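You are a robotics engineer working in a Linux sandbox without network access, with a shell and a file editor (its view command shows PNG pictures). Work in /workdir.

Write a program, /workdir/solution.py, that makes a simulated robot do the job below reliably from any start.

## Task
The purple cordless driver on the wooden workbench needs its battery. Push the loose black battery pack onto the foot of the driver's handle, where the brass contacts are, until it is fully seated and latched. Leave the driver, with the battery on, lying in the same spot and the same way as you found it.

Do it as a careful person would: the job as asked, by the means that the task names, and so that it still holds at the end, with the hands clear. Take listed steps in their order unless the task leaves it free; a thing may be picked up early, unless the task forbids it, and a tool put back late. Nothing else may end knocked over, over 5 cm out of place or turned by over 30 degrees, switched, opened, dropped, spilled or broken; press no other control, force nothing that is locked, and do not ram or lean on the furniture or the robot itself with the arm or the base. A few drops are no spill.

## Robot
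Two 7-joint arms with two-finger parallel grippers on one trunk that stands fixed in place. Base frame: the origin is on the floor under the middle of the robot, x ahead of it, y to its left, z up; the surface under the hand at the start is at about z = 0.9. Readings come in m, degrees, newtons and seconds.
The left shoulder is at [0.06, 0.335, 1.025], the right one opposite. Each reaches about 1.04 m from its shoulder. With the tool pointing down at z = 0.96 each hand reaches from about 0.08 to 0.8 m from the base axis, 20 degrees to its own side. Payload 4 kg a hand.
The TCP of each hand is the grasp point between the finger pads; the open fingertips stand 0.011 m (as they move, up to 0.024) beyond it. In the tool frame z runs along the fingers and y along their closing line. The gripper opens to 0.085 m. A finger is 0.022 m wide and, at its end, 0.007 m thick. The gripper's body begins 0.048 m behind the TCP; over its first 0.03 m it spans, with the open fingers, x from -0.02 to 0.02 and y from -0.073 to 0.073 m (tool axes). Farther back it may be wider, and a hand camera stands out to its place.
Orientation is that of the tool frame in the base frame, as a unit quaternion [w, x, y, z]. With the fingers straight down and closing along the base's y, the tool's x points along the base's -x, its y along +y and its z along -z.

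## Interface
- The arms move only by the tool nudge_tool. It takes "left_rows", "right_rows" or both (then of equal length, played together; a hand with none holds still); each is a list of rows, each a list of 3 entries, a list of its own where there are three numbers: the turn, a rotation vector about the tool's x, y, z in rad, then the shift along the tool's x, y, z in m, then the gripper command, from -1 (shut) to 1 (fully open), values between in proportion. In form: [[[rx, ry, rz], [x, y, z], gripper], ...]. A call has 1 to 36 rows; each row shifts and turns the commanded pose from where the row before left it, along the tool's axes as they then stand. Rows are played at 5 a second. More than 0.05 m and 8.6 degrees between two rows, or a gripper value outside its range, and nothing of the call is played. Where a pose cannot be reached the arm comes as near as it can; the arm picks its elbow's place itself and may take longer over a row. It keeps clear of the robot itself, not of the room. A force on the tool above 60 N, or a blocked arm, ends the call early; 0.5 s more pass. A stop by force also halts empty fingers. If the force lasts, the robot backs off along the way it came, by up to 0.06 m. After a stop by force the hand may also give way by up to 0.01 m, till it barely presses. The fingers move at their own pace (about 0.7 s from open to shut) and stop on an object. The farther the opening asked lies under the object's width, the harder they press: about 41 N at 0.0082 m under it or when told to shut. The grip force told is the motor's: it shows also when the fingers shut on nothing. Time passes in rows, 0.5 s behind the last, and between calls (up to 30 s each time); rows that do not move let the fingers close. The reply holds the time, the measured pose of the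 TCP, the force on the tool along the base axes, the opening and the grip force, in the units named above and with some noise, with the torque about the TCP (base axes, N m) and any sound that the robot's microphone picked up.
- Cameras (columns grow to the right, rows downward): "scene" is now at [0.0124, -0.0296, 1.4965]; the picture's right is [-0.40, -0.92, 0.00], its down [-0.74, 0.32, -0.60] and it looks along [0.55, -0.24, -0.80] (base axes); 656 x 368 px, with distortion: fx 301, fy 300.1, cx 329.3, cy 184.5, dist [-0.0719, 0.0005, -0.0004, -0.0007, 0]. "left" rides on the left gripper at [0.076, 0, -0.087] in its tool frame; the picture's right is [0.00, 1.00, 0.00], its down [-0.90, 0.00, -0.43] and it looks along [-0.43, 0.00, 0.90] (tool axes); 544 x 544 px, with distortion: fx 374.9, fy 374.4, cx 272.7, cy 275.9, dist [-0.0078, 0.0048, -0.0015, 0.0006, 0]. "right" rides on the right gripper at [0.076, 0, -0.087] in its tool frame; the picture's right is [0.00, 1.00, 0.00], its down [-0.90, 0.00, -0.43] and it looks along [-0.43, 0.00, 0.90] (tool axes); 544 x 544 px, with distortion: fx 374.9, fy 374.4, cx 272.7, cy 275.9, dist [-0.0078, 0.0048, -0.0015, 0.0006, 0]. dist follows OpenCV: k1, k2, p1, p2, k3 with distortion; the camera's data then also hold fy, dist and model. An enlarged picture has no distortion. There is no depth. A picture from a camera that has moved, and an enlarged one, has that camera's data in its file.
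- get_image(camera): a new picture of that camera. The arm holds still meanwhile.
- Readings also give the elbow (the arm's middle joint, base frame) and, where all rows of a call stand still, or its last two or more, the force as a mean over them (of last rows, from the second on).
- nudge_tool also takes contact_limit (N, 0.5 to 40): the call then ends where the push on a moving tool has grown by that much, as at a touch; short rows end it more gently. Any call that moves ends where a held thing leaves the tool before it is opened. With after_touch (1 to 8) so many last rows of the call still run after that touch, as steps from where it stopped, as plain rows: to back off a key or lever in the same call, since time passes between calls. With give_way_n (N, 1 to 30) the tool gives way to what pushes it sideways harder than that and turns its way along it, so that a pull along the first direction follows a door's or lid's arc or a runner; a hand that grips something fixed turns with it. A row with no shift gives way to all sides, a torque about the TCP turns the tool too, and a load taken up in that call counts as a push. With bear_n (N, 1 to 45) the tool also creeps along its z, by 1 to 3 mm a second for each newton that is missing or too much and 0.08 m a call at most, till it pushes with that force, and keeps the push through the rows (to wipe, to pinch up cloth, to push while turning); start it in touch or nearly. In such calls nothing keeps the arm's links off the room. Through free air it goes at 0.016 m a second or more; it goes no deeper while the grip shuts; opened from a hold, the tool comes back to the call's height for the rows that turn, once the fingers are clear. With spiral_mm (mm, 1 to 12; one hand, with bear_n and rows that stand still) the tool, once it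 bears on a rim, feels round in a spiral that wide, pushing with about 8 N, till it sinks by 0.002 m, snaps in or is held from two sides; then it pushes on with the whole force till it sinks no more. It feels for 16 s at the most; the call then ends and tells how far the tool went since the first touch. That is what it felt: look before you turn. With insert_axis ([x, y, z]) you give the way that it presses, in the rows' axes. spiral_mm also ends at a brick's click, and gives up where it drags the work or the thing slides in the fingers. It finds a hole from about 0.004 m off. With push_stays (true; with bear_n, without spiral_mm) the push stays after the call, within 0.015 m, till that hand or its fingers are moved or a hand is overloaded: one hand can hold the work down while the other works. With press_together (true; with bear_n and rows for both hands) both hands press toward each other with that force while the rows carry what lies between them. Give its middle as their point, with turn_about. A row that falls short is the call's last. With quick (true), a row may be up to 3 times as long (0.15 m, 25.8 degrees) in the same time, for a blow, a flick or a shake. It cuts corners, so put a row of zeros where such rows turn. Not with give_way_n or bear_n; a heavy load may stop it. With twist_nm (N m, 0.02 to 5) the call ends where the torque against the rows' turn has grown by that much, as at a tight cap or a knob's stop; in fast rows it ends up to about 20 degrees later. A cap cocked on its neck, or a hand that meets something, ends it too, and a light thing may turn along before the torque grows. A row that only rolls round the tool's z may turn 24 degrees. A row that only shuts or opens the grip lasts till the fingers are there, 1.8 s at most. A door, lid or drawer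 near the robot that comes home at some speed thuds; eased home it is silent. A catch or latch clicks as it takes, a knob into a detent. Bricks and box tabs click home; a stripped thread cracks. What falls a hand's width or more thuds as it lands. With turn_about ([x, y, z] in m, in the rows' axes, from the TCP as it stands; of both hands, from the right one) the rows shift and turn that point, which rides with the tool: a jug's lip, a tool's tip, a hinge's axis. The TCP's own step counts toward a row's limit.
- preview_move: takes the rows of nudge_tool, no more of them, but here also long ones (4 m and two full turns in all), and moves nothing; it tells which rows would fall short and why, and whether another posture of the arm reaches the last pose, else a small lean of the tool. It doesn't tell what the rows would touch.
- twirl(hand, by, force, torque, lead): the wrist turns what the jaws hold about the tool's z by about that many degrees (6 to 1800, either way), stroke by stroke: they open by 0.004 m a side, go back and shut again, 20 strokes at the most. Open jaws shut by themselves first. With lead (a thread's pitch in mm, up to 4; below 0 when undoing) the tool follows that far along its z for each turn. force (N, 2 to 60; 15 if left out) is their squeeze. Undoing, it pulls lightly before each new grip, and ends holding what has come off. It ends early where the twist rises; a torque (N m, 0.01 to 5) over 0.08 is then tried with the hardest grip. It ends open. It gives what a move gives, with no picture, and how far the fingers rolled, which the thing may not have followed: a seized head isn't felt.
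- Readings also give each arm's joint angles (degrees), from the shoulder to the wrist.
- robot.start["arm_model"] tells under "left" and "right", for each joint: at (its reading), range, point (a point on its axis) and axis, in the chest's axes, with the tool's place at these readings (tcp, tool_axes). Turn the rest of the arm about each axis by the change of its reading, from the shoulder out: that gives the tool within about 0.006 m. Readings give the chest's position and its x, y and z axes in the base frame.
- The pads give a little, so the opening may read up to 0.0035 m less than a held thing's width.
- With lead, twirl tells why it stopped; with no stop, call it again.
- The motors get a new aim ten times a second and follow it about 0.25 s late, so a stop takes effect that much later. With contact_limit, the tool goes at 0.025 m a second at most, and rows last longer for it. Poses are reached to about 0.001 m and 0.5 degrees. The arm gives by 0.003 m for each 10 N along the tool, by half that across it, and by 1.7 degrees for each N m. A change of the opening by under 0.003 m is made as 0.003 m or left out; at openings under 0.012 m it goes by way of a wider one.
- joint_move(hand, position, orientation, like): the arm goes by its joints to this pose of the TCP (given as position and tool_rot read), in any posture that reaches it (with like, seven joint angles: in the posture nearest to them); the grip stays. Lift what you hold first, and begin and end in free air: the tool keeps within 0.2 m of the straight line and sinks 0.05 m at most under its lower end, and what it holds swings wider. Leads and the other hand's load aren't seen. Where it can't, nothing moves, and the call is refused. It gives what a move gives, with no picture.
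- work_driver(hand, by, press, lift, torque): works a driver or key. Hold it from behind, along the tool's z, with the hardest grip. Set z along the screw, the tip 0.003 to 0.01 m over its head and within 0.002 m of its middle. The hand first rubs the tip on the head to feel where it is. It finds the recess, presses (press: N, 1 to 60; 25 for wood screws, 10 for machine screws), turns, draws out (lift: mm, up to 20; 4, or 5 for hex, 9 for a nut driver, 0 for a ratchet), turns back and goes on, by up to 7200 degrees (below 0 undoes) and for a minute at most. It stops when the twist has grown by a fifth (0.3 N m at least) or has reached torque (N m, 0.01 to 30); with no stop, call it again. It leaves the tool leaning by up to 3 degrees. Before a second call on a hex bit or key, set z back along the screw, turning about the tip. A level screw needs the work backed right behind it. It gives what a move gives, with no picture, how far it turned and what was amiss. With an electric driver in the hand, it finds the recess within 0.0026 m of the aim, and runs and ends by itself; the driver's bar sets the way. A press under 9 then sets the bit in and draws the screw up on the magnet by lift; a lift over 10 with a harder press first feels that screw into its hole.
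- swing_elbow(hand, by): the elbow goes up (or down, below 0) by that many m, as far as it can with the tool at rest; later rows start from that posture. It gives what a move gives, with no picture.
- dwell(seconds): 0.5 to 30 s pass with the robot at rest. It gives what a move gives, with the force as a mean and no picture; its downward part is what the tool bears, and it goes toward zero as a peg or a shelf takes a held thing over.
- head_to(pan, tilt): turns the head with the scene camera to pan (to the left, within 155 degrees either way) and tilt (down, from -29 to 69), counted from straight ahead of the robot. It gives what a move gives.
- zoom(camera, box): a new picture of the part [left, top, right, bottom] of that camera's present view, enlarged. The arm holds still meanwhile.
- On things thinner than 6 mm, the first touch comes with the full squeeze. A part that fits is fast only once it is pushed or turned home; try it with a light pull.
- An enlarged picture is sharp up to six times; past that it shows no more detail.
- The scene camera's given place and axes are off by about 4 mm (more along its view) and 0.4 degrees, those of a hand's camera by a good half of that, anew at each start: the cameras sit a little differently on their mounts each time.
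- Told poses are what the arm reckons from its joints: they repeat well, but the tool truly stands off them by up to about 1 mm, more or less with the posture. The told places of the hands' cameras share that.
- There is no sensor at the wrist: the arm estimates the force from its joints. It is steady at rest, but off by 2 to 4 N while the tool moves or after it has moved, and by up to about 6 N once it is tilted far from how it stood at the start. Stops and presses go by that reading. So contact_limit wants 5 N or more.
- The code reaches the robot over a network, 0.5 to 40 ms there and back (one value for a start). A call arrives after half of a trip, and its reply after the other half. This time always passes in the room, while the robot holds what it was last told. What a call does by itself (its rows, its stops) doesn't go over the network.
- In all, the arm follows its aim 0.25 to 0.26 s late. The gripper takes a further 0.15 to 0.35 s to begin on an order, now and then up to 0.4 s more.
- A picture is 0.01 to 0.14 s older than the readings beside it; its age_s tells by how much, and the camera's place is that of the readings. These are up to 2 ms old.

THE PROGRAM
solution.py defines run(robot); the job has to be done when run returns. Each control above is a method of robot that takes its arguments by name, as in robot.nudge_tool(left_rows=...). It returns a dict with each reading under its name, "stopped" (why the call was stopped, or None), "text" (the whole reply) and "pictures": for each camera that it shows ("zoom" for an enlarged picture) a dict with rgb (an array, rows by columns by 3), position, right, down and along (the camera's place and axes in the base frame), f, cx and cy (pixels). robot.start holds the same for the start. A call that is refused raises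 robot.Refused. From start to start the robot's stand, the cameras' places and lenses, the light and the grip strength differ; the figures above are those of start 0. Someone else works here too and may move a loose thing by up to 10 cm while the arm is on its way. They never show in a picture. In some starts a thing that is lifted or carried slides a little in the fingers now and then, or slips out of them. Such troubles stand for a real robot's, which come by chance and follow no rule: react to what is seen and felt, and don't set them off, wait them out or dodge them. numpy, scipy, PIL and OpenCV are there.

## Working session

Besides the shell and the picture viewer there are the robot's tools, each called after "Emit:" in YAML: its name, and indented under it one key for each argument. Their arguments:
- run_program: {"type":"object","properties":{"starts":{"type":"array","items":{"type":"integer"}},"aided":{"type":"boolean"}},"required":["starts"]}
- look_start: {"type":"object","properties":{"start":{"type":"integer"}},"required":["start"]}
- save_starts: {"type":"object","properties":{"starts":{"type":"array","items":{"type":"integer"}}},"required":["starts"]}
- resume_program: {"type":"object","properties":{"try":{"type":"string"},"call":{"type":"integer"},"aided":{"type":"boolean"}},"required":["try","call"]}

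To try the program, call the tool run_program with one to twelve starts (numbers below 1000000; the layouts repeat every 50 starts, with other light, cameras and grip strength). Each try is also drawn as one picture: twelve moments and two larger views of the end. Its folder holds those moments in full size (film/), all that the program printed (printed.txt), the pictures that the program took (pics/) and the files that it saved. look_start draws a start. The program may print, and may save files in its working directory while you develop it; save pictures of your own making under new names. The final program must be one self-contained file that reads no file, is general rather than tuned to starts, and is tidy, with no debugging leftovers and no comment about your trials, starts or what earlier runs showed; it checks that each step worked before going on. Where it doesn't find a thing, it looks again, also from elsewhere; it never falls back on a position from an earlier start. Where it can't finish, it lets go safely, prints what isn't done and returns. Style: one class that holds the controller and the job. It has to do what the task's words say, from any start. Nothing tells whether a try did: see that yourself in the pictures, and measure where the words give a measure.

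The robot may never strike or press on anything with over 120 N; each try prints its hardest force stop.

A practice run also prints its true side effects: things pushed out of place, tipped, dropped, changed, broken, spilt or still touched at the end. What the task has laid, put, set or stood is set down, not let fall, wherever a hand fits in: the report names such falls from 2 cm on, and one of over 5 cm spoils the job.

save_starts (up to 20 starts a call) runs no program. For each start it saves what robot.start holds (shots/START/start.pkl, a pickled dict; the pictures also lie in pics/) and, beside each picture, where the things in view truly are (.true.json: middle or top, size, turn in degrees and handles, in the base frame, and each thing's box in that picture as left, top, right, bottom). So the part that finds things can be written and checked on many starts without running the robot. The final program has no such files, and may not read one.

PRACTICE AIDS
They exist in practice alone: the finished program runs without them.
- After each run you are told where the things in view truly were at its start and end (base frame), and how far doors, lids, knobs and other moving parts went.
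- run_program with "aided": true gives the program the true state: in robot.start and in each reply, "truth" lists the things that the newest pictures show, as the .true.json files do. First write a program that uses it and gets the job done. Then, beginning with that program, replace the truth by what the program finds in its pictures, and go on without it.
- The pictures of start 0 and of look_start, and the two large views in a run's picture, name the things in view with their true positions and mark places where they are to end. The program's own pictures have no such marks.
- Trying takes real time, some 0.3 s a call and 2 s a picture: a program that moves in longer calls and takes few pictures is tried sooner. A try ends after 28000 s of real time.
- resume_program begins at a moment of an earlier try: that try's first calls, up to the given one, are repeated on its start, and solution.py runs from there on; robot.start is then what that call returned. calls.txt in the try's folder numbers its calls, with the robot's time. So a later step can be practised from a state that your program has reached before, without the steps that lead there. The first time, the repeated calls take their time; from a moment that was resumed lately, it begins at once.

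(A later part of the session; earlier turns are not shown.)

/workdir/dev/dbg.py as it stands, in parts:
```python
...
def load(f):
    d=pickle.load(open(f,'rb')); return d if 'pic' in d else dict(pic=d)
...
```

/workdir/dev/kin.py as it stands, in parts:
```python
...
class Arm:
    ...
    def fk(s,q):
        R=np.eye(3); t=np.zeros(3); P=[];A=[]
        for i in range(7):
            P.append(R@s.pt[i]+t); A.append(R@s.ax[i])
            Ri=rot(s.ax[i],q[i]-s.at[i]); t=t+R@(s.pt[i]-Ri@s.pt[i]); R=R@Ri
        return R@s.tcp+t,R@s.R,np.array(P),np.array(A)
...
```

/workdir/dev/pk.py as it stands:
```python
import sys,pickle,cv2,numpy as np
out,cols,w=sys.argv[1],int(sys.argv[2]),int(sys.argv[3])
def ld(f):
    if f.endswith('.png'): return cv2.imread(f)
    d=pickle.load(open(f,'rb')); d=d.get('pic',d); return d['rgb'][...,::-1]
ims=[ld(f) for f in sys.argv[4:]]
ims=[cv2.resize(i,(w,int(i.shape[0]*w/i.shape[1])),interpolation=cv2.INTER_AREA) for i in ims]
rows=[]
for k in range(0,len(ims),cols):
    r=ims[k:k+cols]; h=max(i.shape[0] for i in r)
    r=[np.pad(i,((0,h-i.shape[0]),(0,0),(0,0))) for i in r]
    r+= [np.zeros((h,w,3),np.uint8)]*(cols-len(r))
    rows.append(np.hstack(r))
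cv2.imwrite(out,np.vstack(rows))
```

Emit:
run_program:
  starts: [2,3,4,5,6,7,8,9,10,11]
  aided: true

```text
start 2: the program ran to its end; ended at 101 s after 79 calls; force stops 0; side effects: none; picture: runs/013_start2/film.png
truly, at the start (base frame, m): cordless driver middle [0.663, -0.15, 0.928], turned -135.0 degrees; weathered deck board middle [0.41, -0.438, 0.911], turned -137.0 degrees; paint brush middle [0.53, -0.474, 0.908], turned 49.0 degrees; driver trigger middle [0.697, -0.13, 0.928], slid to -0.0 (shut 0.0, open 0.007); direction switch middle [0.771, -0.178, 0.934], turned to 0.0 degrees (shut 0.0, open 56.0)
truly, at the end (base frame, m): cordless driver middle [0.664, -0.149, 0.929], turned -135.0 degrees; battery pack middle [0.63, -0.031, 0.93], turned 45.0 degrees; driver trigger middle [0.698, -0.128, 0.929], slid to -0.0 (shut 0.0, open 0.007); scaled hose barb middle [0.955, -0.078, 0.922], turned 45.0 degrees; scaled return nozzle middle [1.025, -0.007, 0.914], turned 45.0 degrees; ultrasonic bath power button middle [0.988, -0.245, 0.926], slid to -0.0 (shut 0.0, open 0.002); weathered deck board middle [0.41, -0.438, 0.911], turned -137.0 degrees; ultrasonic bath timer knob middle [1.027, -0.198, 0.932], turned to 0.0 degrees (shut 0.0, open 270.0); paint brush middle [0.53, -0.474, 0.908], turned 49.0 degrees
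truly, parts that move: driver trigger slides from 0 (shut) to 7 (open) mm: -0 at the start, -0 to -0 on the way, -0 at the end; direction switch turns from 0 (shut) to 56 (open) degrees: 0 at the start, 0 to 0.1 on the way, 0.1 at the end; word dial turns from 0 (shut) to 140 (open) degrees: 0 at the start, 0 to 0 on the way, 0 at the end; print key slides from 0 (shut) to 4 (open) mm: -0 at the start, -0 to -0 on the way, -0 at the end; heat gun switch turns from 0 (shut) to 56 (open) degrees: -0 at the start, -0 to -0 on the way, -0 at the end; ultrasonic bath timer knob turns from 0 (shut) to 270 (open) degrees: 0 at the start, 0 to 0 on the way, 0 at the end; ultrasonic bath power button slides from 0 (shut) to 2 (open) mm: -0 at the start, -0 to -0 on the way, -0 at the end
PRESS True force [26.5, 30.5]

start 3: the program ran to its end; ended at 66 s after 48 calls; force stops 0; side effects: driver is still touched; battery is still touched; picture: runs/013_start3/film.png
truly, at the start (base frame, m): cordless driver middle [0.592, -0.15, 0.928], turned -135.0 degrees; driver trigger middle [0.626, -0.13, 0.928], slid to -0.0 (shut 0.0, open 0.007); weathered deck board middle [0.339, -0.438, 0.911], turned -137.0 degrees; battery pack middle [0.813, 0.035, 0.921], turned 45.0 degrees; paint brush middle [0.46, -0.474, 0.908], turned 49.0 degrees; direction switch middle [0.701, -0.178, 0.934], turned to 0.0 degrees (shut 0.0, open 56.0)
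truly, at the end (base frame, m): cordless driver middle [0.593, -0.152, 0.941], turned -135.0 degrees; battery pack middle [0.48, -0.152, 0.98], turned 45.0 degrees; driver trigger middle [0.627, -0.131, 0.939], slid to -0.0 (shut 0.0, open 0.007); scaled hose barb middle [0.884, -0.078, 0.922], turned 45.0 degrees; weathered deck board middle [0.339, -0.438, 0.911], turned -137.0 degrees; paint brush middle [0.46, -0.474, 0.908], turned 49.0 degrees; ultrasonic bath power button middle [0.917, -0.245, 0.926], slid to -0.0 (shut 0.0, open 0.002); scaled return nozzle middle [0.955, -0.007, 0.914], turned 45.0 degrees; ultrasonic bath timer knob middle [0.956, -0.198, 0.932], turned to 0.0 degrees (shut 0.0, open 270.0); heat gun cord middle [0.842, -0.397, 0.91]; heat gun switch middle [0.724, -0.457, 0.981], turned to -0.0 degrees (shut 0.0, open 56.0); heat gun middle [0.771, -0.485, 0.935], turned 35.0 degrees
truly, parts that move: driver trigger slides from 0 (shut) to 7 (open) mm: -0 at the start, -0 to -0 on the way, -0 at the end; direction switch turns from 0 (shut) to 56 (open) degrees: 0 at the start, 0 to 0 on the way, 0 at the end; word dial turns from 0 (shut) to 140 (open) degrees: 0 at the start, 0 to 0 on the way, 0 at the end; heat gun switch turns from 0 (shut) to 56 (open) degrees: -0 at the start, -0 to -0 on the way, -0 at the end; print key slides from 0 (shut) to 4 (open) mm: -0 at the start, -0 to -0 on the way, -0 at the end; ultrasonic bath timer knob turns from 0 (shut) to 270 (open) degrees: 0 at the start, 0 to 0 on the way, 0 at the end; ultrasonic bath power button slides from 0 (shut) to 2 (open) mm: -0 at the start, -0 to -0 on the way, -0 at the end
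<run_path>.Trouble: the right hand did not get where it should (None)

start 4: the program ran to its end; ended at 95 s after 73 calls; force stops 0; side effects: none; picture: runs/013_start4/film.png
truly, at the start (base frame, m): cordless driver middle [0.627, -0.115, 0.928], turned -135.0 degrees; weathered deck board middle [0.375, -0.403, 0.911], turned -137.0 degrees; driver trigger middle [0.661, -0.094, 0.928], slid to -0.0 (shut 0.0, open 0.007); paint brush middle [0.495, -0.439, 0.908], turned 49.0 degrees; direction switch middle [0.736, -0.142, 0.934], turned to 0.0 degrees (shut 0.0, open 56.0)
truly, at the end (base frame, m): cordless driver middle [0.627, -0.118, 0.929], turned -135.0 degrees; battery pack middle [0.592, 0.0, 0.93], turned 45.0 degrees; driver trigger middle [0.661, -0.097, 0.929], slid to -0.0 (shut 0.0, open 0.007); scaled hose barb middle [0.919, -0.043, 0.922], turned 45.0 degrees; scaled return nozzle middle [0.99, 0.028, 0.914], turned 45.0 degrees; weathered deck board middle [0.375, -0.403, 0.911], turned -137.0 degrees; ultrasonic bath power button middle [0.953, -0.21, 0.926], slid to -0.0 (shut 0.0, open 0.002); ultrasonic bath timer knob middle [0.991, -0.162, 0.932], turned to 0.0 degrees (shut 0.0, open 270.0); paint brush middle [0.495, -0.439, 0.908], turned 49.0 degrees; heat gun switch middle [0.76, -0.422, 0.981], turned to -0.0 degrees (shut 0.0, open 56.0)
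truly, parts that move: driver trigger slides from 0 (shut) to 7 (open) mm: -0 at the start, -0 to -0 on the way, -0 at the end; direction switch turns from 0 (shut) to 56 (open) degrees: 0 at the start, 0 to 0.1 on the way, 0.1 at the end; print key slides from 0 (shut) to 4 (open) mm: -0 at the start, -0 to -0 on the way, -0 at the end; word dial turns from 0 (shut) to 140 (open) degrees: 0 at the start, 0 to 0 on the way, 0 at the end; heat gun switch turns from 0 (shut) to 56 (open) degrees: -0 at the start, -0 to -0 on the way, -0 at the end; ultrasonic bath timer knob turns from 0 (shut) to 270 (open) degrees: 0 at the start, 0 to 0 on the way, 0 at the end; ultrasonic bath power button slides from 0 (shut) to 2 (open) mm: -0 at the start, -0 to -0 on the way, -0 at the end
PRESS True force [15.6, 18.3]

start 5: the program ran to its end; ended at 102 s after 81 calls; force stops 0; side effects: none; picture: runs/013_start5/film.png
truly, at the start (base frame, m): cordless driver middle [0.592, -0.08, 0.928], turned -135.0 degrees; driver trigger middle [0.626, -0.059, 0.928], slid to -0.0 (shut 0.0, open 0.007); weathered deck board middle [0.339, -0.368, 0.911], turned -137.0 degrees; paint brush middle [0.46, -0.403, 0.908], turned 49.0 degrees; direction switch middle [0.701, -0.107, 0.934], turned to 0.0 degrees (shut 0.0, open 56.0); battery pack middle [0.813, 0.106, 0.921], turned 45.0 degrees
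truly, at the end (base frame, m): cordless driver middle [0.592, -0.079, 0.929], turned -135.0 degrees; battery pack middle [0.559, 0.039, 0.931], turned 45.0 degrees; driver trigger middle [0.626, -0.059, 0.929], slid to -0.0 (shut 0.0, open 0.007); scaled hose barb middle [0.884, -0.007, 0.922], turned 45.0 degrees; scaled return nozzle middle [0.955, 0.063, 0.914], turned 45.0 degrees; ultrasonic bath power button middle [0.917, -0.174, 0.926], slid to -0.0 (shut 0.0, open 0.002); ultrasonic bath timer knob middle [0.956, -0.127, 0.932], turned to 0.0 degrees (shut 0.0, open 270.0); weathered deck board middle [0.339, -0.368, 0.911], turned -137.0 degrees; paint brush middle [0.46, -0.403, 0.908], turned 49.0 degrees; heat gun switch middle [0.724, -0.387, 0.981], turned to -0.0 degrees (shut 0.0, open 56.0)
truly, parts that move: driver trigger slides from 0 (shut) to 7 (open) mm: -0 at the start, -0 to -0 on the way, -0 at the end; direction switch turns from 0 (shut) to 56 (open) degrees: 0 at the start, 0 to 0.1 on the way, 0.1 at the end; print key slides from 0 (shut) to 4 (open) mm: -0 at the start, -0 to -0 on the way, -0 at the end; word dial turns from 0 (shut) to 140 (open) degrees: 0 at the start, 0 to 0 on the way, 0 at the end; heat gun switch turns from 0 (shut) to 56 (open) degrees: -0 at the start, -0 to -0 on the way, -0 at the end; ultrasonic bath timer knob turns from 0 (shut) to 270 (open) degrees: 0 at the start, 0 to 0 on the way, 0 at the end; ultrasonic bath power button slides from 0 (shut) to 2 (open) mm: -0 at the start, -0 to -0 on the way, -0 at the end
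PRESS True force [28.1, 32.3]

start 6: the program ran to its end; ended at 100 s after 89 calls; force stops 0; side effects: driver is still touched; battery is still touched; picture: runs/013_start6/film.png
truly, at the start (base frame, m): cordless driver middle [0.663, -0.079, 0.928], turned -135.0 degrees; weathered deck board middle [0.41, -0.368, 0.911], turned -137.0 degrees; driver trigger middle [0.697, -0.059, 0.928], slid to -0.0 (shut 0.0, open 0.007); paint brush middle [0.53, -0.403, 0.908], turned 49.0 degrees; direction switch middle [0.771, -0.107, 0.934], turned to 0.0 degrees (shut 0.0, open 56.0)
truly, at the end (base frame, m): cordless driver middle [0.663, -0.086, 0.943], turned -134.0 degrees; battery pack middle [0.632, 0.035, 0.965], turned 45.0 degrees; driver trigger middle [0.697, -0.065, 0.94], slid to -0.0 (shut 0.0, open 0.007); scaled return nozzle middle [1.025, 0.064, 0.914], turned 45.0 degrees; ultrasonic bath timer knob middle [1.027, -0.127, 0.932], turned to 0.0 degrees (shut 0.0, open 270.0); heat gun cord middle [0.913, -0.326, 0.91]; paint brush middle [0.53, -0.403, 0.908], turned 49.0 degrees; heat gun middle [0.842, -0.414, 0.935], turned 35.0 degrees; weathered deck board middle [0.41, -0.368, 0.911], turned -137.0 degrees
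truly, parts that move: driver trigger slides from 0 (shut) to 7 (open) mm: -0 at the start, -0 to -0 on the way, -0 at the end; direction switch turns from 0 (shut) to 56 (open) degrees: 0 at the start, 0 to 0.1 on the way, 0.1 at the end; print key slides from 0 (shut) to 4 (open) mm: -0 at the start, -0 to -0 on the way, -0 at the end; word dial turns from 0 (shut) to 140 (open) degrees: 0 at the start, 0 to 0 on the way, 0 at the end; heat gun switch turns from 0 (shut) to 56 (open) degrees: -0 at the start, -0 to -0 on the way, -0 at the end; ultrasonic bath timer knob turns from 0 (shut) to 270 (open) degrees: 0 at the start, 0 to 0 on the way, 0 at the end; ultrasonic bath power button slides from 0 (shut) to 2 (open) mm: -0 at the start, -0 to -0 on the way, -0 at the end
PRESS False force 43.0
<run_path>.Trouble: the pack did not latch

start 7: the program ran to its end; ended at 104 s after 83 calls; force stops 0; side effects: none; picture: runs/013_start7/film.png
truly, at the start (base frame, m): cordless driver middle [0.663, -0.15, 0.928], turned -135.0 degrees; weathered deck board middle [0.41, -0.438, 0.911], turned -137.0 degrees; driver trigger middle [0.697, -0.13, 0.928], slid to -0.0 (shut 0.0, open 0.007); paint brush middle [0.53, -0.474, 0.908], turned 49.0 degrees; direction switch middle [0.771, -0.178, 0.934], turned to 0.0 degrees (shut 0.0, open 56.0)
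truly, at the end (base frame, m): cordless driver middle [0.662, -0.152, 0.929], turned -135.0 degrees; battery pack middle [0.628, -0.034, 0.93], turned 45.0 degrees; driver trigger middle [0.696, -0.131, 0.929], slid to -0.0 (shut 0.0, open 0.007); scaled hose barb middle [0.955, -0.078, 0.922], turned 45.0 degrees; scaled return nozzle middle [1.025, -0.007, 0.914], turned 45.0 degrees; weathered deck board middle [0.41, -0.438, 0.911], turned -137.0 degrees; ultrasonic bath power button middle [0.988, -0.245, 0.926], slid to -0.0 (shut 0.0, open 0.002); ultrasonic bath timer knob middle [1.027, -0.198, 0.932], turned to 0.0 degrees (shut 0.0, open 270.0); paint brush middle [0.53, -0.474, 0.908], turned 49.0 degrees
truly, parts that move: driver trigger slides from 0 (shut) to 7 (open) mm: -0 at the start, -0 to -0 on the way, -0 at the end; direction switch turns from 0 (shut) to 56 (open) degrees: 0 at the start, 0 to 0.1 on the way, 0.1 at the end; print key slides from 0 (shut) to 4 (open) mm: -0 at the start, -0 to -0 on the way, -0 at the end; word dial turns from 0 (shut) to 140 (open) degrees: 0 at the start, 0 to 0 on the way, 0 at the end; heat gun switch turns from 0 (shut) to 56 (open) degrees: -0 at the start, -0 to -0 on the way, -0 at the end; ultrasonic bath timer knob turns from 0 (shut) to 270 (open) degrees: 0 at the start, 0 to 0 on the way, 0 at the end; ultrasonic bath power button slides from 0 (shut) to 2 (open) mm: -0 at the start, -0 to -0 on the way, -0 at the end
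PRESS True force [28.3, 31.2]

start 8: the program ran to its end; ended at 67 s after 49 calls; force stops 0; side effects: driver is still touched; battery is still touched; picture: runs/013_start8/film.png
truly, at the start (base frame, m): cordless driver middle [0.592, -0.15, 0.928], turned -135.0 degrees; weathered deck board middle [0.339, -0.438, 0.911], turned -137.0 degrees; driver trigger middle [0.626, -0.13, 0.928], slid to -0.0 (shut 0.0, open 0.007); paint brush middle [0.46, -0.474, 0.908], turned 49.0 degrees
truly, at the end (base frame, m): cordless driver middle [0.593, -0.154, 0.94], turned -135.0 degrees; battery pack middle [0.485, -0.157, 0.977], turned 45.0 degrees; driver trigger middle [0.627, -0.133, 0.938], slid to -0.0 (shut 0.0, open 0.007); scaled hose barb middle [0.884, -0.078, 0.922], turned 45.0 degrees; weathered deck board middle [0.339, -0.438, 0.911], turned -137.0 degrees; paint brush middle [0.46, -0.474, 0.908], turned 49.0 degrees; ultrasonic bath power button middle [0.917, -0.245, 0.926], slid to -0.0 (shut 0.0, open 0.002); scaled return nozzle middle [0.955, -0.007, 0.914], turned 45.0 degrees; ultrasonic bath timer knob middle [0.956, -0.198, 0.932], turned to 0.0 degrees (shut 0.0, open 270.0); heat gun cord middle [0.842, -0.397, 0.91]; heat gun switch middle [0.724, -0.457, 0.981], turned to -0.0 degrees (shut 0.0, open 56.0); heat gun middle [0.771, -0.485, 0.935], turned 35.0 degrees
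truly, parts that move: driver trigger slides from 0 (shut) to 7 (open) mm: -0 at the start, -0 to -0 on the way, -0 at the end; word dial turns from 0 (shut) to 140 (open) degrees: 0 at the start, 0 to 0 on the way, 0 at the end; print key slides from 0 (shut) to 4 (open) mm: -0 at the start, -0 to -0 on the way, -0 at the end; direction switch turns from 0 (shut) to 56 (open) degrees: 0 at the start, 0 to 0 on the way, 0 at the end; heat gun switch turns from 0 (shut) to 56 (open) degrees: -0 at the start, -0 to -0 on the way, -0 at the end; ultrasonic bath timer knob turns from 0 (shut) to 270 (open) degrees: 0 at the start, 0 to 0 on the way, 0 at the end; ultrasonic bath power button slides from 0 (shut) to 2 (open) mm: -0 at the start, -0 to -0 on the way, -0 at the end
<run_path>.Trouble: the right hand did not get where it should (None)

start 9: the program ran to its end; ended at 99 s after 77 calls; force stops 0; side effects: none; picture: runs/013_start9/film.png
truly, at the start (base frame, m): cordless driver middle [0.627, -0.115, 0.928], turned -135.0 degrees; weathered deck board middle [0.375, -0.403, 0.911], turned -137.0 degrees; driver trigger middle [0.661, -0.094, 0.928], slid to -0.0 (shut 0.0, open 0.007); paint brush middle [0.495, -0.439, 0.908], turned 49.0 degrees
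truly, at the end (base frame, m): cordless driver middle [0.626, -0.119, 0.929], turned -135.0 degrees; battery pack middle [0.592, -0.001, 0.931], turned 45.0 degrees; driver trigger middle [0.66, -0.098, 0.929], slid to -0.0 (shut 0.0, open 0.007); scaled hose barb middle [0.919, -0.043, 0.922], turned 45.0 degrees; scaled return nozzle middle [0.99, 0.028, 0.914], turned 45.0 degrees; weathered deck board middle [0.375, -0.403, 0.911], turned -137.0 degrees; ultrasonic bath power button middle [0.953, -0.21, 0.926], slid to -0.0 (shut 0.0, open 0.002); ultrasonic bath timer knob middle [0.991, -0.162, 0.932], turned to 0.0 degrees (shut 0.0, open 270.0); heat gun switch middle [0.76, -0.422, 0.981], turned to -0.0 degrees (shut 0.0, open 56.0)
truly, parts that move: driver trigger slides from 0 (shut) to 7 (open) mm: -0 at the start, -0 to -0 on the way, -0 at the end; word dial turns from 0 (shut) to 140 (open) degrees: 0 at the start, 0 to 0 on the way, 0 at the end; print key slides from 0 (shut) to 4 (open) mm: -0 at the start, -0 to -0 on the way, -0 at the end; heat gun switch turns from 0 (shut) to 56 (open) degrees: -0 at the start, -0 to -0 on the way, -0 at the end; direction switch turns from 0 (shut) to 56 (open) degrees: 0 at the start, 0 to 0.1 on the way, 0.1 at the end; ultrasonic bath timer knob turns from 0 (shut) to 270 (open) degrees: 0 at the start, 0 to 0 on the way, 0 at the end; ultrasonic bath power button slides from 0 (shut) to 2 (open) mm: -0 at the start, -0 to -0 on the way, -0 at the end
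PRESS True force [21.8, 24.4]

start 10: the program ran to its end; ended at 93 s after 82 calls; force stops 0; side effects: driver is still touched; battery is still touched; picture: runs/013_start10/film.png
truly, at the start (base frame, m): cordless driver middle [0.592, -0.08, 0.928], turned -135.0 degrees; weathered deck board middle [0.339, -0.368, 0.911], turned -137.0 degrees; driver trigger middle [0.626, -0.059, 0.928], slid to -0.0 (shut 0.0, open 0.007); paint brush middle [0.46, -0.403, 0.908], turned 49.0 degrees; direction switch middle [0.701, -0.107, 0.934], turned to 0.0 degrees (shut 0.0, open 56.0); battery pack middle [0.813, 0.106, 0.921], turned 45.0 degrees
truly, at the end (base frame, m): cordless driver middle [0.593, -0.081, 0.942], turned -135.0 degrees; battery pack middle [0.56, 0.035, 0.97], turned 47.0 degrees; driver trigger middle [0.627, -0.061, 0.94], slid to -0.0 (shut 0.0, open 0.007); scaled hose barb middle [0.884, -0.007, 0.922], turned 45.0 degrees; scaled return nozzle middle [0.955, 0.063, 0.914], turned 45.0 degrees; ultrasonic bath timer knob middle [0.956, -0.127, 0.932], turned to 0.0 degrees (shut 0.0, open 270.0); heat gun cord middle [0.842, -0.326, 0.91]; heat gun middle [0.771, -0.415, 0.935], turned 35.0 degrees; paint brush middle [0.46, -0.403, 0.908], turned 49.0 degrees; weathered deck board middle [0.339, -0.368, 0.911], turned -137.0 degrees
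truly, parts that move: driver trigger slides from 0 (shut) to 7 (open) mm: -0 at the start, -0 to -0 on the way, -0 at the end; direction switch turns from 0 (shut) to 56 (open) degrees: 0 at the start, 0 to 0.1 on the way, 0.1 at the end; print key slides from 0 (shut) to 4 (open) mm: -0 at the start, -0 to -0 on the way, -0 at the end; word dial turns from 0 (shut) to 140 (open) degrees: 0 at the start, 0 to 0 on the way, 0 at the end; heat gun switch turns from 0 (shut) to 56 (open) degrees: -0 at the start, -0 to -0 on the way, -0 at the end; ultrasonic bath timer knob turns from 0 (shut) to 270 (open) degrees: 0 at the start, 0 to 0 on the way, 0 at the end; ultrasonic bath power button slides from 0 (shut) to 2 (open) mm: -0 at the start, -0 to -0 on the way, -0 at the end
PRESS False force 36.6
<run_path>.Trouble: the pack did not latch

start 11: the program ran to its end; ended at 109 s after 94 calls; force stops 0; side effects: none; picture: runs/013_start11/film.png
truly, at the start (base frame, m): cordless driver middle [0.663, -0.08, 0.928], turned -135.0 degrees; weathered deck board middle [0.41, -0.368, 0.911], turned -137.0 degrees; driver trigger middle [0.697, -0.059, 0.928], slid to -0.0 (shut 0.0, open 0.007); paint brush middle [0.53, -0.403, 0.908], turned 49.0 degrees
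truly, at the end (base frame, m): cordless driver middle [0.665, -0.081, 0.929], turned -135.0 degrees; battery pack middle [0.631, 0.037, 0.931], turned 45.0 degrees; driver trigger middle [0.699, -0.06, 0.929], slid to -0.0 (shut 0.0, open 0.007); scaled hose barb middle [0.955, -0.007, 0.922], turned 45.0 degrees; scaled return nozzle middle [1.025, 0.063, 0.914], turned 45.0 degrees; weathered deck board middle [0.41, -0.368, 0.911], turned -137.0 degrees; ultrasonic bath power button middle [0.988, -0.174, 0.926], slid to -0.0 (shut 0.0, open 0.002); paint brush middle [0.53, -0.403, 0.908], turned 49.0 degrees; ultrasonic bath timer knob middle [1.027, -0.127, 0.932], turned to 0.0 degrees (shut 0.0, open 270.0); heat gun switch middle [0.795, -0.387, 0.981], turned to -0.0 degrees (shut 0.0, open 56.0)
truly, parts that move: driver trigger slides from 0 (shut) to 7 (open) mm: -0 at the start, -0 to -0 on the way, -0 at the end; print key slides from 0 (shut) to 4 (open) mm: -0 at the start, -0 to -0 on the way, -0 at the end; word dial turns from 0 (shut) to 140 (open) degrees: 0 at the start, 0 to 0 on the way, 0 at the end; heat gun switch turns from 0 (shut) to 56 (open) degrees: -0 at the start, -0 to -0 on the way, -0 at the end; direction switch turns from 0 (shut) to 56 (open) degrees: 0 at the start, 0 to 0.1 on the way, 0.1 at the end; ultrasonic bath timer knob turns from 0 (shut) to 270 (open) degrees: 0 at the start, 0 to 0 on the way, 0 at the end; ultrasonic bath power button slides from 0 (shut) to 2 (open) mm: -0 at the start, -0 to -0 on the way, -0 at the end
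PRESS True force [43.3, 42.9]
```

```bash
cd /workdir; for s in 6 10; do echo == $s; grep -v "zoom" runs/013_start$s/log.txt | sed -n '/find_foot/,$p' | grep -v "^  File\|^    ~\|^    self\|^    _run\|^    Batt" | cut -c1-170; done; echo == 3; grep -v zoom runs/013_start3/log.txt | grep "^#" | tail -12 | cut -c1-200
```

```text
== 6
    find_foot (array([0.6457, 0.0199, 0.9603]), -137.0)
#53 70.5 r [0.6058, 0.0382, 0.9703] g61.6 F[-2, 0, -1] q[37, 51, -27, 110, -52, -84, 110]  
      fit 0.75 [1.4 0.2 0.2] [ 0.4  0.  -0.2]
    find_held_pack (array([0.6226, 0.0448, 0.9672]), 42.9)
#56 72.7 r [0.6142, 0.0294, 0.9675] g61.6 F[-3, -1, -2] q[36, 51, -26, 111, -50, -83, 109]  
#58 74.5 r [0.6129, 0.0308, 0.9679] g61.6 F[-3, -1, -2] q[36, 51, -26, 111, -51, -83, 109]  
#60 76.2 r [0.6136, 0.0304, 0.9687] g61.6 F[-2, -1, -2] q[36, 51, -26, 111, -50, -82, 109]  
#62 77.9 r [0.6124, 0.0306, 0.9689] g61.6 F[-2, -2, -2] q[36, 51, -26, 111, -51, -83, 109]  
#64 79.8 r [0.6131, 0.0298, 0.9682] g61.6 F[-2, -1, -1] q[36, 51, -26, 111, -50, -82, 109]  
#66 81.5 l [0.6884, -0.0159, 0.9492] g39.9 F[3, -1, -8] q r [0.6149, 0.0281, 0.9677] g61.6 F[-4, 1, 0] q  
#67 82.2 l [0.6888, -0.0157, 0.949] g39.9 F[4, -2, -7] q r [0.6155, 0.0282, 0.9674] g61.6 F[-6, 2, 0] q  
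#68 82.9 l [0.6884, -0.0157, 0.9492] g39.9 F[7, -3, -8] q r [0.6154, 0.028, 0.9676] g61.6 F[-9, 3, 0] q  
#69 83.7 l [0.6884, -0.0156, 0.9492] g39.9 F[9, -6, -10] q r [0.6155, 0.0279, 0.9677] g61.6 F[-11, 4, 2] q  
#70 84.4 l [0.6884, -0.0155, 0.9492] g39.9 F[10, -8, -11] q r [0.6154, 0.0278, 0.9676] g61.6 F[-13, 6, 3] q  
#71 85.1 l [0.689, -0.0154, 0.9493] g39.9 F[13, -9, -11] q r [0.616, 0.0278, 0.9679] g61.6 F[-15, 6, 3] q  
#72 85.8 l [0.6886, -0.0152, 0.9491] g39.9 F[14, -11, -12] q r [0.6156, 0.0279, 0.9677] g61.6 F[-17, 8, 5] q  
#73 86.5 l [0.6888, -0.0151, 0.9491] g39.9 F[16, -12, -12] q r [0.6157, 0.0279, 0.9676] g61.6 F[-19, 10, 6] q  
#74 87.2 l [0.689, -0.015, 0.9491] g39.9 F[19, -14, -12] q r [0.6159, 0.0278, 0.9675] g61.6 F[-22, 11, 6] q  
#75 88.0 l [0.689, -0.0147, 0.949] g39.9 F[22, -15, -14] q r [0.6159, 0.028, 0.9674] g61.6 F[-24, 12, 8] q  
#76 88.7 l [0.6894, -0.0146, 0.9492] g39.9 F[22, -15, -13] q r [0.6164, 0.0279, 0.9677] g61.6 F[-26, 13, 8] q  
#77 89.4 l [0.6893, -0.0145, 0.9491] g39.9 F[24, -17, -14] q r [0.6162, 0.0279, 0.9675] g61.6 F[-29, 15, 9] q  
#78 90.1 l [0.6894, -0.0146, 0.9491] g39.9 F[27, -17, -14] q r [0.6162, 0.0276, 0.9674] g61.6 F[-31, 17, 10] q  
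#79 90.8 l [0.6894, -0.0146, 0.9489] g39.9 F[28, -19, -14] q r [0.6162, 0.0276, 0.9673] g61.6 F[-33, 18, 11] q  
#80 91.5 l [0.6909, -0.0153, 0.949] g39.9 F[29, -18, -14] q r [0.618, 0.0264, 0.9677] g61.6 F[-33, 20, 12] q  
#81 92.3 l [0.6929, -0.0163, 0.9488] g39.9 F[29, -18, -13] q r [0.6195, 0.025, 0.9676] g61.6 F[-33, 21, 12] q  
#82 93.0 l [0.6946, -0.0174, 0.9489] g39.9 F[28, -18, -14] q r [0.6215, 0.024, 0.9676] g61.6 F[-32, 21, 12] q  
#83 93.7 l [0.6958, -0.0184, 0.9489] g39.9 F[29, -20, -16] q r [0.6227, 0.0227, 0.9673] g61.6 F[-33, 22, 13] q  
#84 94.4 l [0.6974, -0.0193, 0.9487] g39.9 F[29, -21, -16] q r [0.6243, 0.0214, 0.9672] g61.6 F[-33, 22, 14] q  
#85 95.1 l [0.6986, -0.0203, 0.9488] g39.9 F[30, -22, -16] q r [0.6256, 0.0199, 0.9669] g61.6 F[-33, 23, 14] q  
#86 95.8 l [0.6997, -0.021, 0.9488] g39.9 F[31, -22, -16] q r [0.6267, 0.0189, 0.9668] g61.6 F[-34, 23, 14] q  
#87 96.6 l [0.7018, -0.0217, 0.9485] g39.9 F[29, -21, -13] q r [0.6283, 0.0181, 0.9665] g61.6 F[-34, 24, 14] q  
#88 97.3 l [0.7033, -0.0225, 0.9485] g39.9 F[30, -23, -14] q r [0.6299, 0.0167, 0.9655] g61.6 F[-34, 25, 13] q  
#89 100.0 l [0.6884, -0.0166, 0.9519] g39.9 F[-1, 0, -4] q r [0.6147, 0.0281, 0.9665] g61.6 F[-3, -1, -2] q  
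PRESS False force 43.0
Traceback (most recent call last):
<run_path>.Trouble: the pack did not latch

== 10
    find_foot (array([0.5745, 0.0221, 0.963 ]), -134.1)
#54 71.2 r [0.5343, 0.0389, 0.9711] g59.9 F[4, -3, -8] q[50, 48, -21, 116, -63, -86, 104]  
      fit 0.80 [ 3.5  0.2 -0.2] [ 0.1  0.  -0.2]
    find_held_pack (array([0.5511, 0.0468, 0.9698]), 45.3)
#57 73.3 r [0.5425, 0.0305, 0.9691] g59.9 F[3, -3, -6] q[48, 48, -21, 117, -62, -86, 103]  
#59 75.0 r [0.5411, 0.0302, 0.9691] g59.9 F[4, -3, -9] q[48, 48, -21, 117, -61, -86, 103]  
#61 76.7 l [0.6208, -0.0136, 0.9479] g40.0 F[4, -2, -11] q r [0.5424, 0.0294, 0.9689] g59.9 F[2, 0, -8] q  
#62 77.5 l [0.6211, -0.0133, 0.948] g40.0 F[7, -4, -12] q r [0.5428, 0.0294, 0.9688] g59.9 F[0, 2, -6] q  
#63 78.2 l [0.6212, -0.0132, 0.9478] g40.0 F[8, -6, -13] q r [0.543, 0.0286, 0.9692] g59.9 F[0, 4, -6] q  
#64 78.9 l [0.6214, -0.0126, 0.9479] g40.0 F[10, -7, -14] q r [0.5434, 0.0287, 0.9691] g59.9 F[-4, 5, -4] q  
#65 79.6 l [0.6214, -0.0125, 0.9477] g40.0 F[13, -9, -16] q r [0.5434, 0.0285, 0.969] g59.9 F[-6, 7, -4] q  
#66 80.3 l [0.621, -0.0125, 0.9474] g40.0 F[15, -10, -15] q r [0.5431, 0.0284, 0.9687] g59.9 F[-9, 8, -3] q  
#67 81.1 l [0.6214, -0.0122, 0.9474] g40.0 F[17, -12, -16] q r [0.5437, 0.0288, 0.9686] g59.9 F[-11, 9, -3] q  
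#68 81.8 l [0.622, -0.012, 0.9475] g40.0 F[20, -12, -17] q r [0.5444, 0.0287, 0.969] g59.9 F[-14, 10, -1] q  
#69 82.5 l [0.6219, -0.0117, 0.947] g40.0 F[22, -14, -18] q r [0.5444, 0.0287, 0.9687] g59.9 F[-15, 12, 1] q  
#70 83.2 l [0.6219, -0.0113, 0.9467] g40.0 F[24, -16, -18] q r [0.5443, 0.0289, 0.9686] g59.9 F[-17, 13, 1] q  
#71 83.9 l [0.6218, -0.0112, 0.9476] g40.0 F[26, -18, -19] q r [0.5444, 0.0289, 0.9692] g59.9 F[-20, 14, 2] q  
#72 84.7 l [0.6225, -0.0112, 0.9471] g40.0 F[29, -19, -21] q r [0.5448, 0.0283, 0.9687] g59.9 F[-23, 16, 3] q  
#73 85.4 l [0.6239, -0.0122, 0.9471] g40.0 F[29, -19, -20] q r [0.5464, 0.0272, 0.9686] g59.9 F[-24, 16, 3] q  
#74 86.1 l [0.6256, -0.0132, 0.9471] g40.0 F[29, -20, -20] q r [0.5481, 0.0258, 0.9686] g59.9 F[-24, 17, 2] q  
#75 86.8 l [0.6268, -0.014, 0.9468] g40.0 F[29, -20, -20] q r [0.5492, 0.0252, 0.968] g59.9 F[-23, 18, 3] q  
#76 87.5 l [0.6289, -0.0154, 0.9468] g40.0 F[28, -21, -20] q r [0.5513, 0.0238, 0.9679] g59.9 F[-22, 18, 4] q  
#77 88.2 l [0.63, -0.016, 0.947] g40.0 F[27, -22, -21] q r [0.5523, 0.0226, 0.9679] g59.9 F[-22, 17, 4] q  
#78 89.0 l [0.6319, -0.0171, 0.9464] g40.0 F[28, -22, -21] q r [0.5543, 0.0213, 0.9678] g59.9 F[-21, 20, 5] q  
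#79 89.7 l [0.6327, -0.0182, 0.9466] g40.0 F[28, -22, -21] q r [0.5557, 0.0202, 0.9674] g59.9 F[-21, 20, 5] q  
#80 90.4 l [0.6345, -0.0189, 0.9466] g40.0 F[28, -22, -19] q r [0.5569, 0.0191, 0.9673] g59.9 F[-20, 21, 5] q  
#81 91.6 l [0.6373, -0.0216, 0.9461] g40.0 F[5, -2, -6] q r [0.5585, 0.0173, 0.9673] g59.9 F[2, -2, -6] q stopped in row 1 (left hand): the arm was blocked; the commanded
#82 92.9 l [0.6194, -0.0121, 0.9494] g40.0 F[2, 0, -14] q r [0.5415, 0.0288, 0.9724] g59.9 F[5, 0, -1] q  ['stops so far: 1']
PRESS False force 36.6
Traceback (most recent call last):
<run_path>.Trouble: the pack did not latch

== 3
#27 39.8 l [0.5864, -0.0508, 1.0706] g70.4 F[-1, 2, 1] q[32, 33, -4, 60, -1, 66, 10]  
#30 44.5 l [0.5996, -0.064, 0.9939] g70.4 F[0, 2, 1] q[33, 39, -4, 64, -1, 59, 10]  
#33 46.4 l [0.5999, -0.0635, 0.9961] g70.4 F[-1, 2, 1] q[33, 39, -4, 63, -1, 60, 10]  
#34 49.6 l [0.6158, -0.0796, 0.9293] g70.4 F[-1, 0, -1] q[33, 45, -4, 64, 0, 52, 10]  
#35 51.5 l [0.616, -0.0793, 0.9297] g40.0 F[0, 3, 2] q[33, 45, -4, 65, 0, 52, 10]  
#36 54.1 l [0.6183, -0.081, 0.9484] g40.0 F[1, 2, 1] q[36, 57, -2, 33, 1, 85, 9]  
#38 55.8 l [0.6167, -0.0814, 0.9491] g40.0 F[0, 1, -2] q[36, 58, -2, 31, 1, 87, 9]  
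#40 57.5 l [0.6172, -0.0814, 0.9491] g40.0 F[-1, 0, -3] q[36, 58, -2, 31, 1, 87, 9]  
#42 59.3 l [0.6182, -0.0802, 0.9494] g40.0 F[0, -2, -6] q[36, 57, -1, 33, 1, 86, 8]  
#44 61.0 l [0.6187, -0.0802, 0.9497] g40.0 F[1, 1, -8] q[36, 57, -2, 32, 1, 86, 9]  
#46 62.7 l [0.6179, -0.0813, 0.9506] g40.0 F[0, 1, -7] q[36, 57, -2, 32, 1, 86, 9]  
#48 66.2 r [0.465, -0.1583, 0.988] g60.5 F[1, -1, -3] q[-26, 33, -85, 145, -62, -64, 98]  
```

```bash
cd /workdir; for s in 11; do echo == $s; grep -v "zoom" runs/013_start$s/log.txt | sed -n '/find_foot/,$p' | cut -c1-170 | tail -32; done; for s in 2 3 4 5 6 7 8 9 10 11; do grep -m1 -B2 "find_held" runs/013_start$s/log.txt | head -0; grep "^#19 \|^#2[0-2] " runs/013_start$s/log.txt | head -1 | cut -c1-100; done; cat dev/kin.py
```

```text
== 11
#61 77.1 r [0.6113, 0.0279, 0.9705] g60.0 F[2, 2, -4] q[32, 51, -29, 115, -44, -84, 108]  
#63 78.8 r [0.6111, 0.0274, 0.9703] g60.0 F[2, 3, -3] q[32, 51, -28, 115, -44, -84, 108]  
#65 80.5 r [0.6105, 0.027, 0.9702] g60.0 F[4, 4, -3] q[32, 51, -29, 115, -44, -84, 108]  
#67 82.3 l [0.6928, -0.0158, 0.9457] g40.0 F[2, -5, -9] q r [0.6116, 0.0264, 0.9698] g60.0 F[1, 5, -1] q  
#68 83.0 l [0.6932, -0.0154, 0.9459] g40.0 F[5, -6, -10] q r [0.6121, 0.0267, 0.9698] g60.0 F[-2, 5, -1] q  
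#69 83.7 l [0.6929, -0.0147, 0.9454] g40.0 F[6, -8, -10] q r [0.6121, 0.0268, 0.9693] g60.0 F[-3, 6, -1] q  
#70 84.4 l [0.6933, -0.015, 0.9454] g40.0 F[8, -9, -11] q r [0.6128, 0.0262, 0.9691] g60.0 F[-6, 8, 0] q  
#71 85.1 l [0.6934, -0.0148, 0.9456] g40.0 F[11, -10, -11] q r [0.6132, 0.0266, 0.9691] g60.0 F[-8, 9, 0] q  
#72 85.9 l [0.6931, -0.0147, 0.9454] g40.0 F[13, -10, -12] q r [0.613, 0.0266, 0.969] g60.0 F[-10, 11, 1] q  
#73 86.6 l [0.693, -0.0143, 0.9452] g40.0 F[16, -12, -13] q r [0.6131, 0.0266, 0.9687] g60.0 F[-13, 12, 1] q  
#74 87.3 l [0.6934, -0.0145, 0.945] g40.0 F[19, -14, -12] q r [0.6136, 0.0265, 0.9684] g60.0 F[-16, 13, 1] q  
#75 88.0 l [0.6934, -0.0142, 0.9452] g40.0 F[19, -15, -14] q r [0.6134, 0.0266, 0.9687] g60.0 F[-18, 15, 2] q  
#76 88.7 l [0.6936, -0.0142, 0.9449] g40.0 F[22, -16, -13] q r [0.6139, 0.0267, 0.9685] g60.0 F[-21, 17, 2] q  
#77 89.4 l [0.694, -0.0133, 0.945] g40.0 F[26, -18, -14] q r [0.6142, 0.0268, 0.9688] g60.0 F[-23, 18, 4] q  
#78 90.2 l [0.694, -0.0132, 0.9449] g40.0 F[27, -18, -16] q r [0.6141, 0.0267, 0.9686] g60.0 F[-25, 19, 4] q  
#79 90.9 l [0.6943, -0.0128, 0.9448] g40.0 F[30, -18, -14] q r [0.6144, 0.027, 0.9685] g60.0 F[-28, 20, 6] q  
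#80 91.6 l [0.6946, -0.0133, 0.9447] g40.0 F[33, -19, -15] q r [0.6147, 0.0268, 0.9681] g60.0 F[-32, 20, 6] q  
#81 92.3 l [0.6956, -0.0131, 0.9444] g40.0 F[29, -22, -16] q r [0.6158, 0.0264, 0.9682] g60.0 F[-28, 24, 6] q  
#82 93.0 l [0.6973, -0.0142, 0.9444] g40.0 F[30, -23, -14] q r [0.6174, 0.0245, 0.9676] g60.0 F[-29, 22, 5] q  
#83 93.7 l [0.6984, -0.0152, 0.9441] g40.0 F[31, -24, -16] q r [0.6186, 0.024, 0.9669] g60.0 F[-30, 25, 5] q  
#84 94.4 l [0.7004, -0.0161, 0.9443] g40.0 F[32, -23, -13] q r [0.6203, 0.0229, 0.9664] g60.0 F[-30, 24, 7] q  
#85 95.2 l [0.7023, -0.017, 0.9438] g40.0 F[32, -24, -12] q r [0.6218, 0.0218, 0.9653] g60.0 F[-31, 25, 7] q  
#86 95.9 l [0.7033, -0.0175, 0.9434] g40.0 F[32, -24, -13] q r [0.623, 0.021, 0.9649] g60.0 F[-32, 25, 7] q  
#87 96.6 l [0.7055, -0.0186, 0.9431] g40.0 F[32, -25, -13] q r [0.6246, 0.0201, 0.964] g60.0 F[-33, 27, 6] q  
#88 97.3 l [0.7067, -0.0189, 0.943] g40.0 F[32, -25, -13] q r [0.6263, 0.018, 0.9641] g60.0 F[-33, 26, 5] q  ['heard: snap']
#89 99.6 l [0.6939, -0.0164, 0.9458] g40.0 F[-5, -1, -10] q r [0.6153, 0.0232, 0.9701] g60.0 F[7, 2, 0] q  
PRESS True force [43.3, 42.9]
#90 101.7 r [0.6159, 0.0237, 0.9711] g74.8 F[3, 1, 1] q[31, 50, -29, 114, -45, -82, 108]  
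#91 103.6 r [0.5241, 0.0136, 0.9832] g74.8 F[4, 2, 0] q[39, 48, -32, 126, -53, -93, 102]  
#92 105.7 l [0.6915, -0.0128, 0.927] g40.0 F[1, -4, -1] q[25, 46, -1, 65, -9, 46, 25]  
#93 107.4 l [0.6911, -0.0122, 0.926] g65.6 F[0, -2, 0] q[24, 46, -2, 66, -10, 46, 25]  
#94 109.3 l [0.6492, 0.0302, 1.0512] g65.2 F[0, -1, 0] q[22, 33, -2, 66, -9, 58, 25]  
#19 29.4 r [0.8751, 0.0251, 0.9291] g62.9 F[-1, 0, 3] q[15, 65, -7, 36, -21, 41, 40]  
#19 27.3 r [0.8027, 0.0237, 0.9302] g60.8 F[1, -1, 1] q[14, 53, -10, 62, -26, 27, 47]  
#19 28.9 r [0.8372, 0.0576, 0.9276] g61.6 F[1, -1, 2] q[18, 60, -8, 47, -20, 34, 39]  
#19 27.6 r [0.7985, 0.0973, 0.9308] g60.0 F[1, -1, 3] q[22, 56, -8, 54, -18, 28, 34]  
#19 27.7 r [0.8723, 0.0941, 0.9289] g61.9 F[0, -1, 3] q[20, 68, -6, 33, -22, 36, 37]  
#19 28.6 r [0.875, 0.0206, 0.9285] g60.4 F[-1, -5, 2] q[14, 65, -8, 37, -21, 40, 41]  
#19 27.0 r [0.7978, 0.022, 0.9339] g60.1 F[0, 0, 1] q[13, 52, -11, 63, -24, 26, 46]  
#19 28.8 r [0.8359, 0.0612, 0.9286] g61.2 F[-1, 1, 2] q[18, 60, -8, 47, -20, 33, 38]  
#19 28.0 r [0.8027, 0.0933, 0.9301] g59.9 F[3, -2, -4] q[22, 57, -8, 53, -17, 28, 33]  
#19 27.9 r [0.8693, 0.0977, 0.9306] g60.0 F[2, 1, 1] q[21, 67, -6, 34, -23, 35, 38]  
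import numpy as np, pickle
from scipy.spatial.transform import Rotation as Rot
from scipy.optimize import least_squares
def unit(v):
    v=np.asarray(v,float); return v/np.linalg.norm(v)
def frame(z,x):
    z=unit(z); x=np.asarray(x,float); x=unit(x-z*(x@z)); return np.column_stack([x,np.cross(z,x),z])
def rot(a,t):
    K=np.array([[0,-a[2],a[1]],[a[2],0,-a[0]],[-a[1],a[0],0]]); return np.eye(3)+np.sin(t)*K+(1-np.cos(t))*K@K
class Arm:
    def __init__(s,start,h):
        m=start['arm_model'][h]; c=np.array(start['chest position'])
        s.at=np.radians(m['at']); s.lim=np.radians(m['range']); s.pt=np.array(m['point'])+c; s.ax=np.array([unit(a) for a in m['axis']])
        s.tcp=np.array(m['tcp'])+c; s.R=np.array(m['tool_axes']).T
    def fk(s,q):
        R=np.eye(3); t=np.zeros(3); P=[];A=[]
        for i in range(7):
            P.append(R@s.pt[i]+t); A.append(R@s.ax[i])
            Ri=rot(s.ax[i],q[i]-s.at[i]); t=t+R@(s.pt[i]-Ri@s.pt[i]); R=R@Ri
        return R@s.tcp+t,R@s.R,np.array(P),np.array(A)
    def ik(s,p,R,q0,it=80):
        q=np.array(q0,float)
        for k in range(it):
            pc,Rc,P,A=s.fk(q)
            e=np.r_[p-pc,0.3*Rot.from_matrix(R@Rc.T).as_rotvec()]
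            if np.linalg.norm(e)<1e-4: return q
            J=np.vstack([np.cross(A,pc-P).T,0.3*A.T])
            dq=J.T@np.linalg.solve(J@J.T+1e-4*np.eye(6),e)
            q=np.clip(q+dq*min(1,0.4/np.abs(dq).max()),s.lim[:,0],s.lim[:,1])
        return None
    def sols(s,p,R,n=30,seed=0):
        rng=np.random.default_rng(seed); out=[]
        for i in range(n):
            q0=s.at+rng.normal(size=7)*np.radians([30,20,40,20,50,30,0]); q0[6]=rng.uniform(-3,3)
            q=s.ik(p,R,np.clip(q0,s.lim[:,0],s.lim[:,1]))
            if q is not None: out.append(q)
        return out
if __name__=='__main__':
    np.set_printoptions(precision=3,suppress=True,linewidth=150)
    st=pickle.load(open('shots/0/start.pkl','rb'))
    X=unit([-1,-1,0]); Z=unit([1,-1,0]); dn=np.array([0,0,-1.])
    for h in ('left','right'):
        a=Arm(st,h)
        print(h,np.linalg.norm(np.diff(np.vstack([a.pt,a.tcp]),axis=0),axis=1))
        print(a.fk(np.zeros(7)))
        for B in ([0.813,0.106,0.925],[0.884,0.106,0.925],[0.813,0.035,0.925],[0.884,0.035,0.925]):
            for t in (0,15,30,45,60,70):
                z=dn*np.cos(np.radians(t))-X*np.sin(np.radians(t))
                R=frame(z,-X+[0,0,1])
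                w=np.array(B)-0.3095*z
                print(h,B,t,np.linalg.norm(w-a.pt[1]).round(3),end=' ')
                s=a.sols(np.array(B),R,6)
                print(np.degrees(s[0]).round(0) if s else None)
```

```bash
cd /workdir; cat > dev/cap.py <<'E'
import sys; sys.path.insert(0,'dev')
from kin import *
import main as M
np.set_printoptions(precision=2,suppress=True,linewidth=170)
st=pickle.load(open('shots/0/start.pkl','rb'))
L,R=Arm(st,'left'),Arm(st,'right')
def torques(a,q,F,at):
    p,Rm,P,A=a.fk(q)
    return np.array([A[i]@np.cross(at-P[i],F) for i in range(7)])
def grav(a,q,extra=0):
    p,Rm,P,A=a.fk(q); w=P[5]; z=Rm[:,2]
    t=np.zeros(7)
    pts=[(P[1]+0.5*(P[3]-P[1]),2.33,1),(P[3]+0.55*(w-P[3]),1.6,3),(w+0.142*z,2.18,5),(p,extra,5)]
    for c,m,j in pts:
        for i in range(j+1): t[i]+=A[i]@np.cross(c-P[i],[0,0,-9.81*m])
    return t
LIM=np.array([39,39,39,39,9,9,9.])
def cap(a,q,F,at,extra=0,g=1):
    u=torques(a,q,F,at); g0=g*grav(a,q,extra)
    c=(LIM-np.sign(u)*g0)/np.maximum(abs(u),1e-6)
    return c.min(),int(c.argmin())+1
if __name__=='__main__':
    for name,ql,Fl,qr,Fr in (('6',[28,56,5,35,-8,79,20],[29,-19,-14],[36,51,-26,111,-51,-83,109],[-33,20,12]),
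        ('11',[28,56,5,35,-8,79,20],[33,-19,-15],[32,51,-29,115,-44,-84,108],[-33,26,6])):
        for a,q,F in ((L,ql,Fl),(R,qr,Fr)):
            q=np.radians(q); p=a.fk(q)[0]
            print(name,p,torques(a,q,np.array(F,float),p),grav(a,q))
    print(np.degrees(L.lim).T)
E
python dev/cap.py; for s in 6 10 11; do grep "^#" runs/013_start$s/log.txt | grep " l \[" | grep "q\[" | tail -4 | head -1| cut -c1-120; done; python dev/pk.py pics/a.png 1 1100 runs/013_start6/z006.pkl
```

```text
6 [ 0.69 -0.01  0.95] [ 2.16  7.48 -1.   -5.51 -1.2  -9.68  0.  ] [ 0.   26.91  0.11  9.94  0.2   0.53  0.  ]
6 [0.61 0.02 0.97] [ 22.77  -7.05 -15.72   1.55   6.77   1.37   0.  ] [ 0.   20.58  2.02  4.98 -1.44  2.63  0.  ]
11 [ 0.69 -0.01  0.95] [  0.8    7.94  -0.09  -6.21  -0.67 -10.74   0.  ] [ 0.   26.91  0.11  9.94  0.2   0.53  0.  ]
11 [0.61 0.03 0.97] [ 26.05  -3.16 -18.26   3.36   8.38   3.98   0.  ] [ 0.   20.05  2.55  4.68 -1.41  2.65  0.  ]
[[-175. -126. -175.    2. -175. -117. -175.]
 [ 175.  126.  175.  145.  175.  117.  175.]]
#40 57.4 l [0.6885, -0.0143, 0.9485] g39.9 F[2, -1, -6] q[28, 58, 2, 31, -4, 83, 18]  
#42 59.1 l [0.62, -0.0126, 0.9462] g40.0 F[1, 0, -7] q[31, 52, -1, 44, 0, 82, 14]  
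#48 64.4 l [0.6923, -0.0151, 0.9468] g40.0 F[1, -2, -8] q[28, 56, 3, 35, -6, 79, 19]  
```

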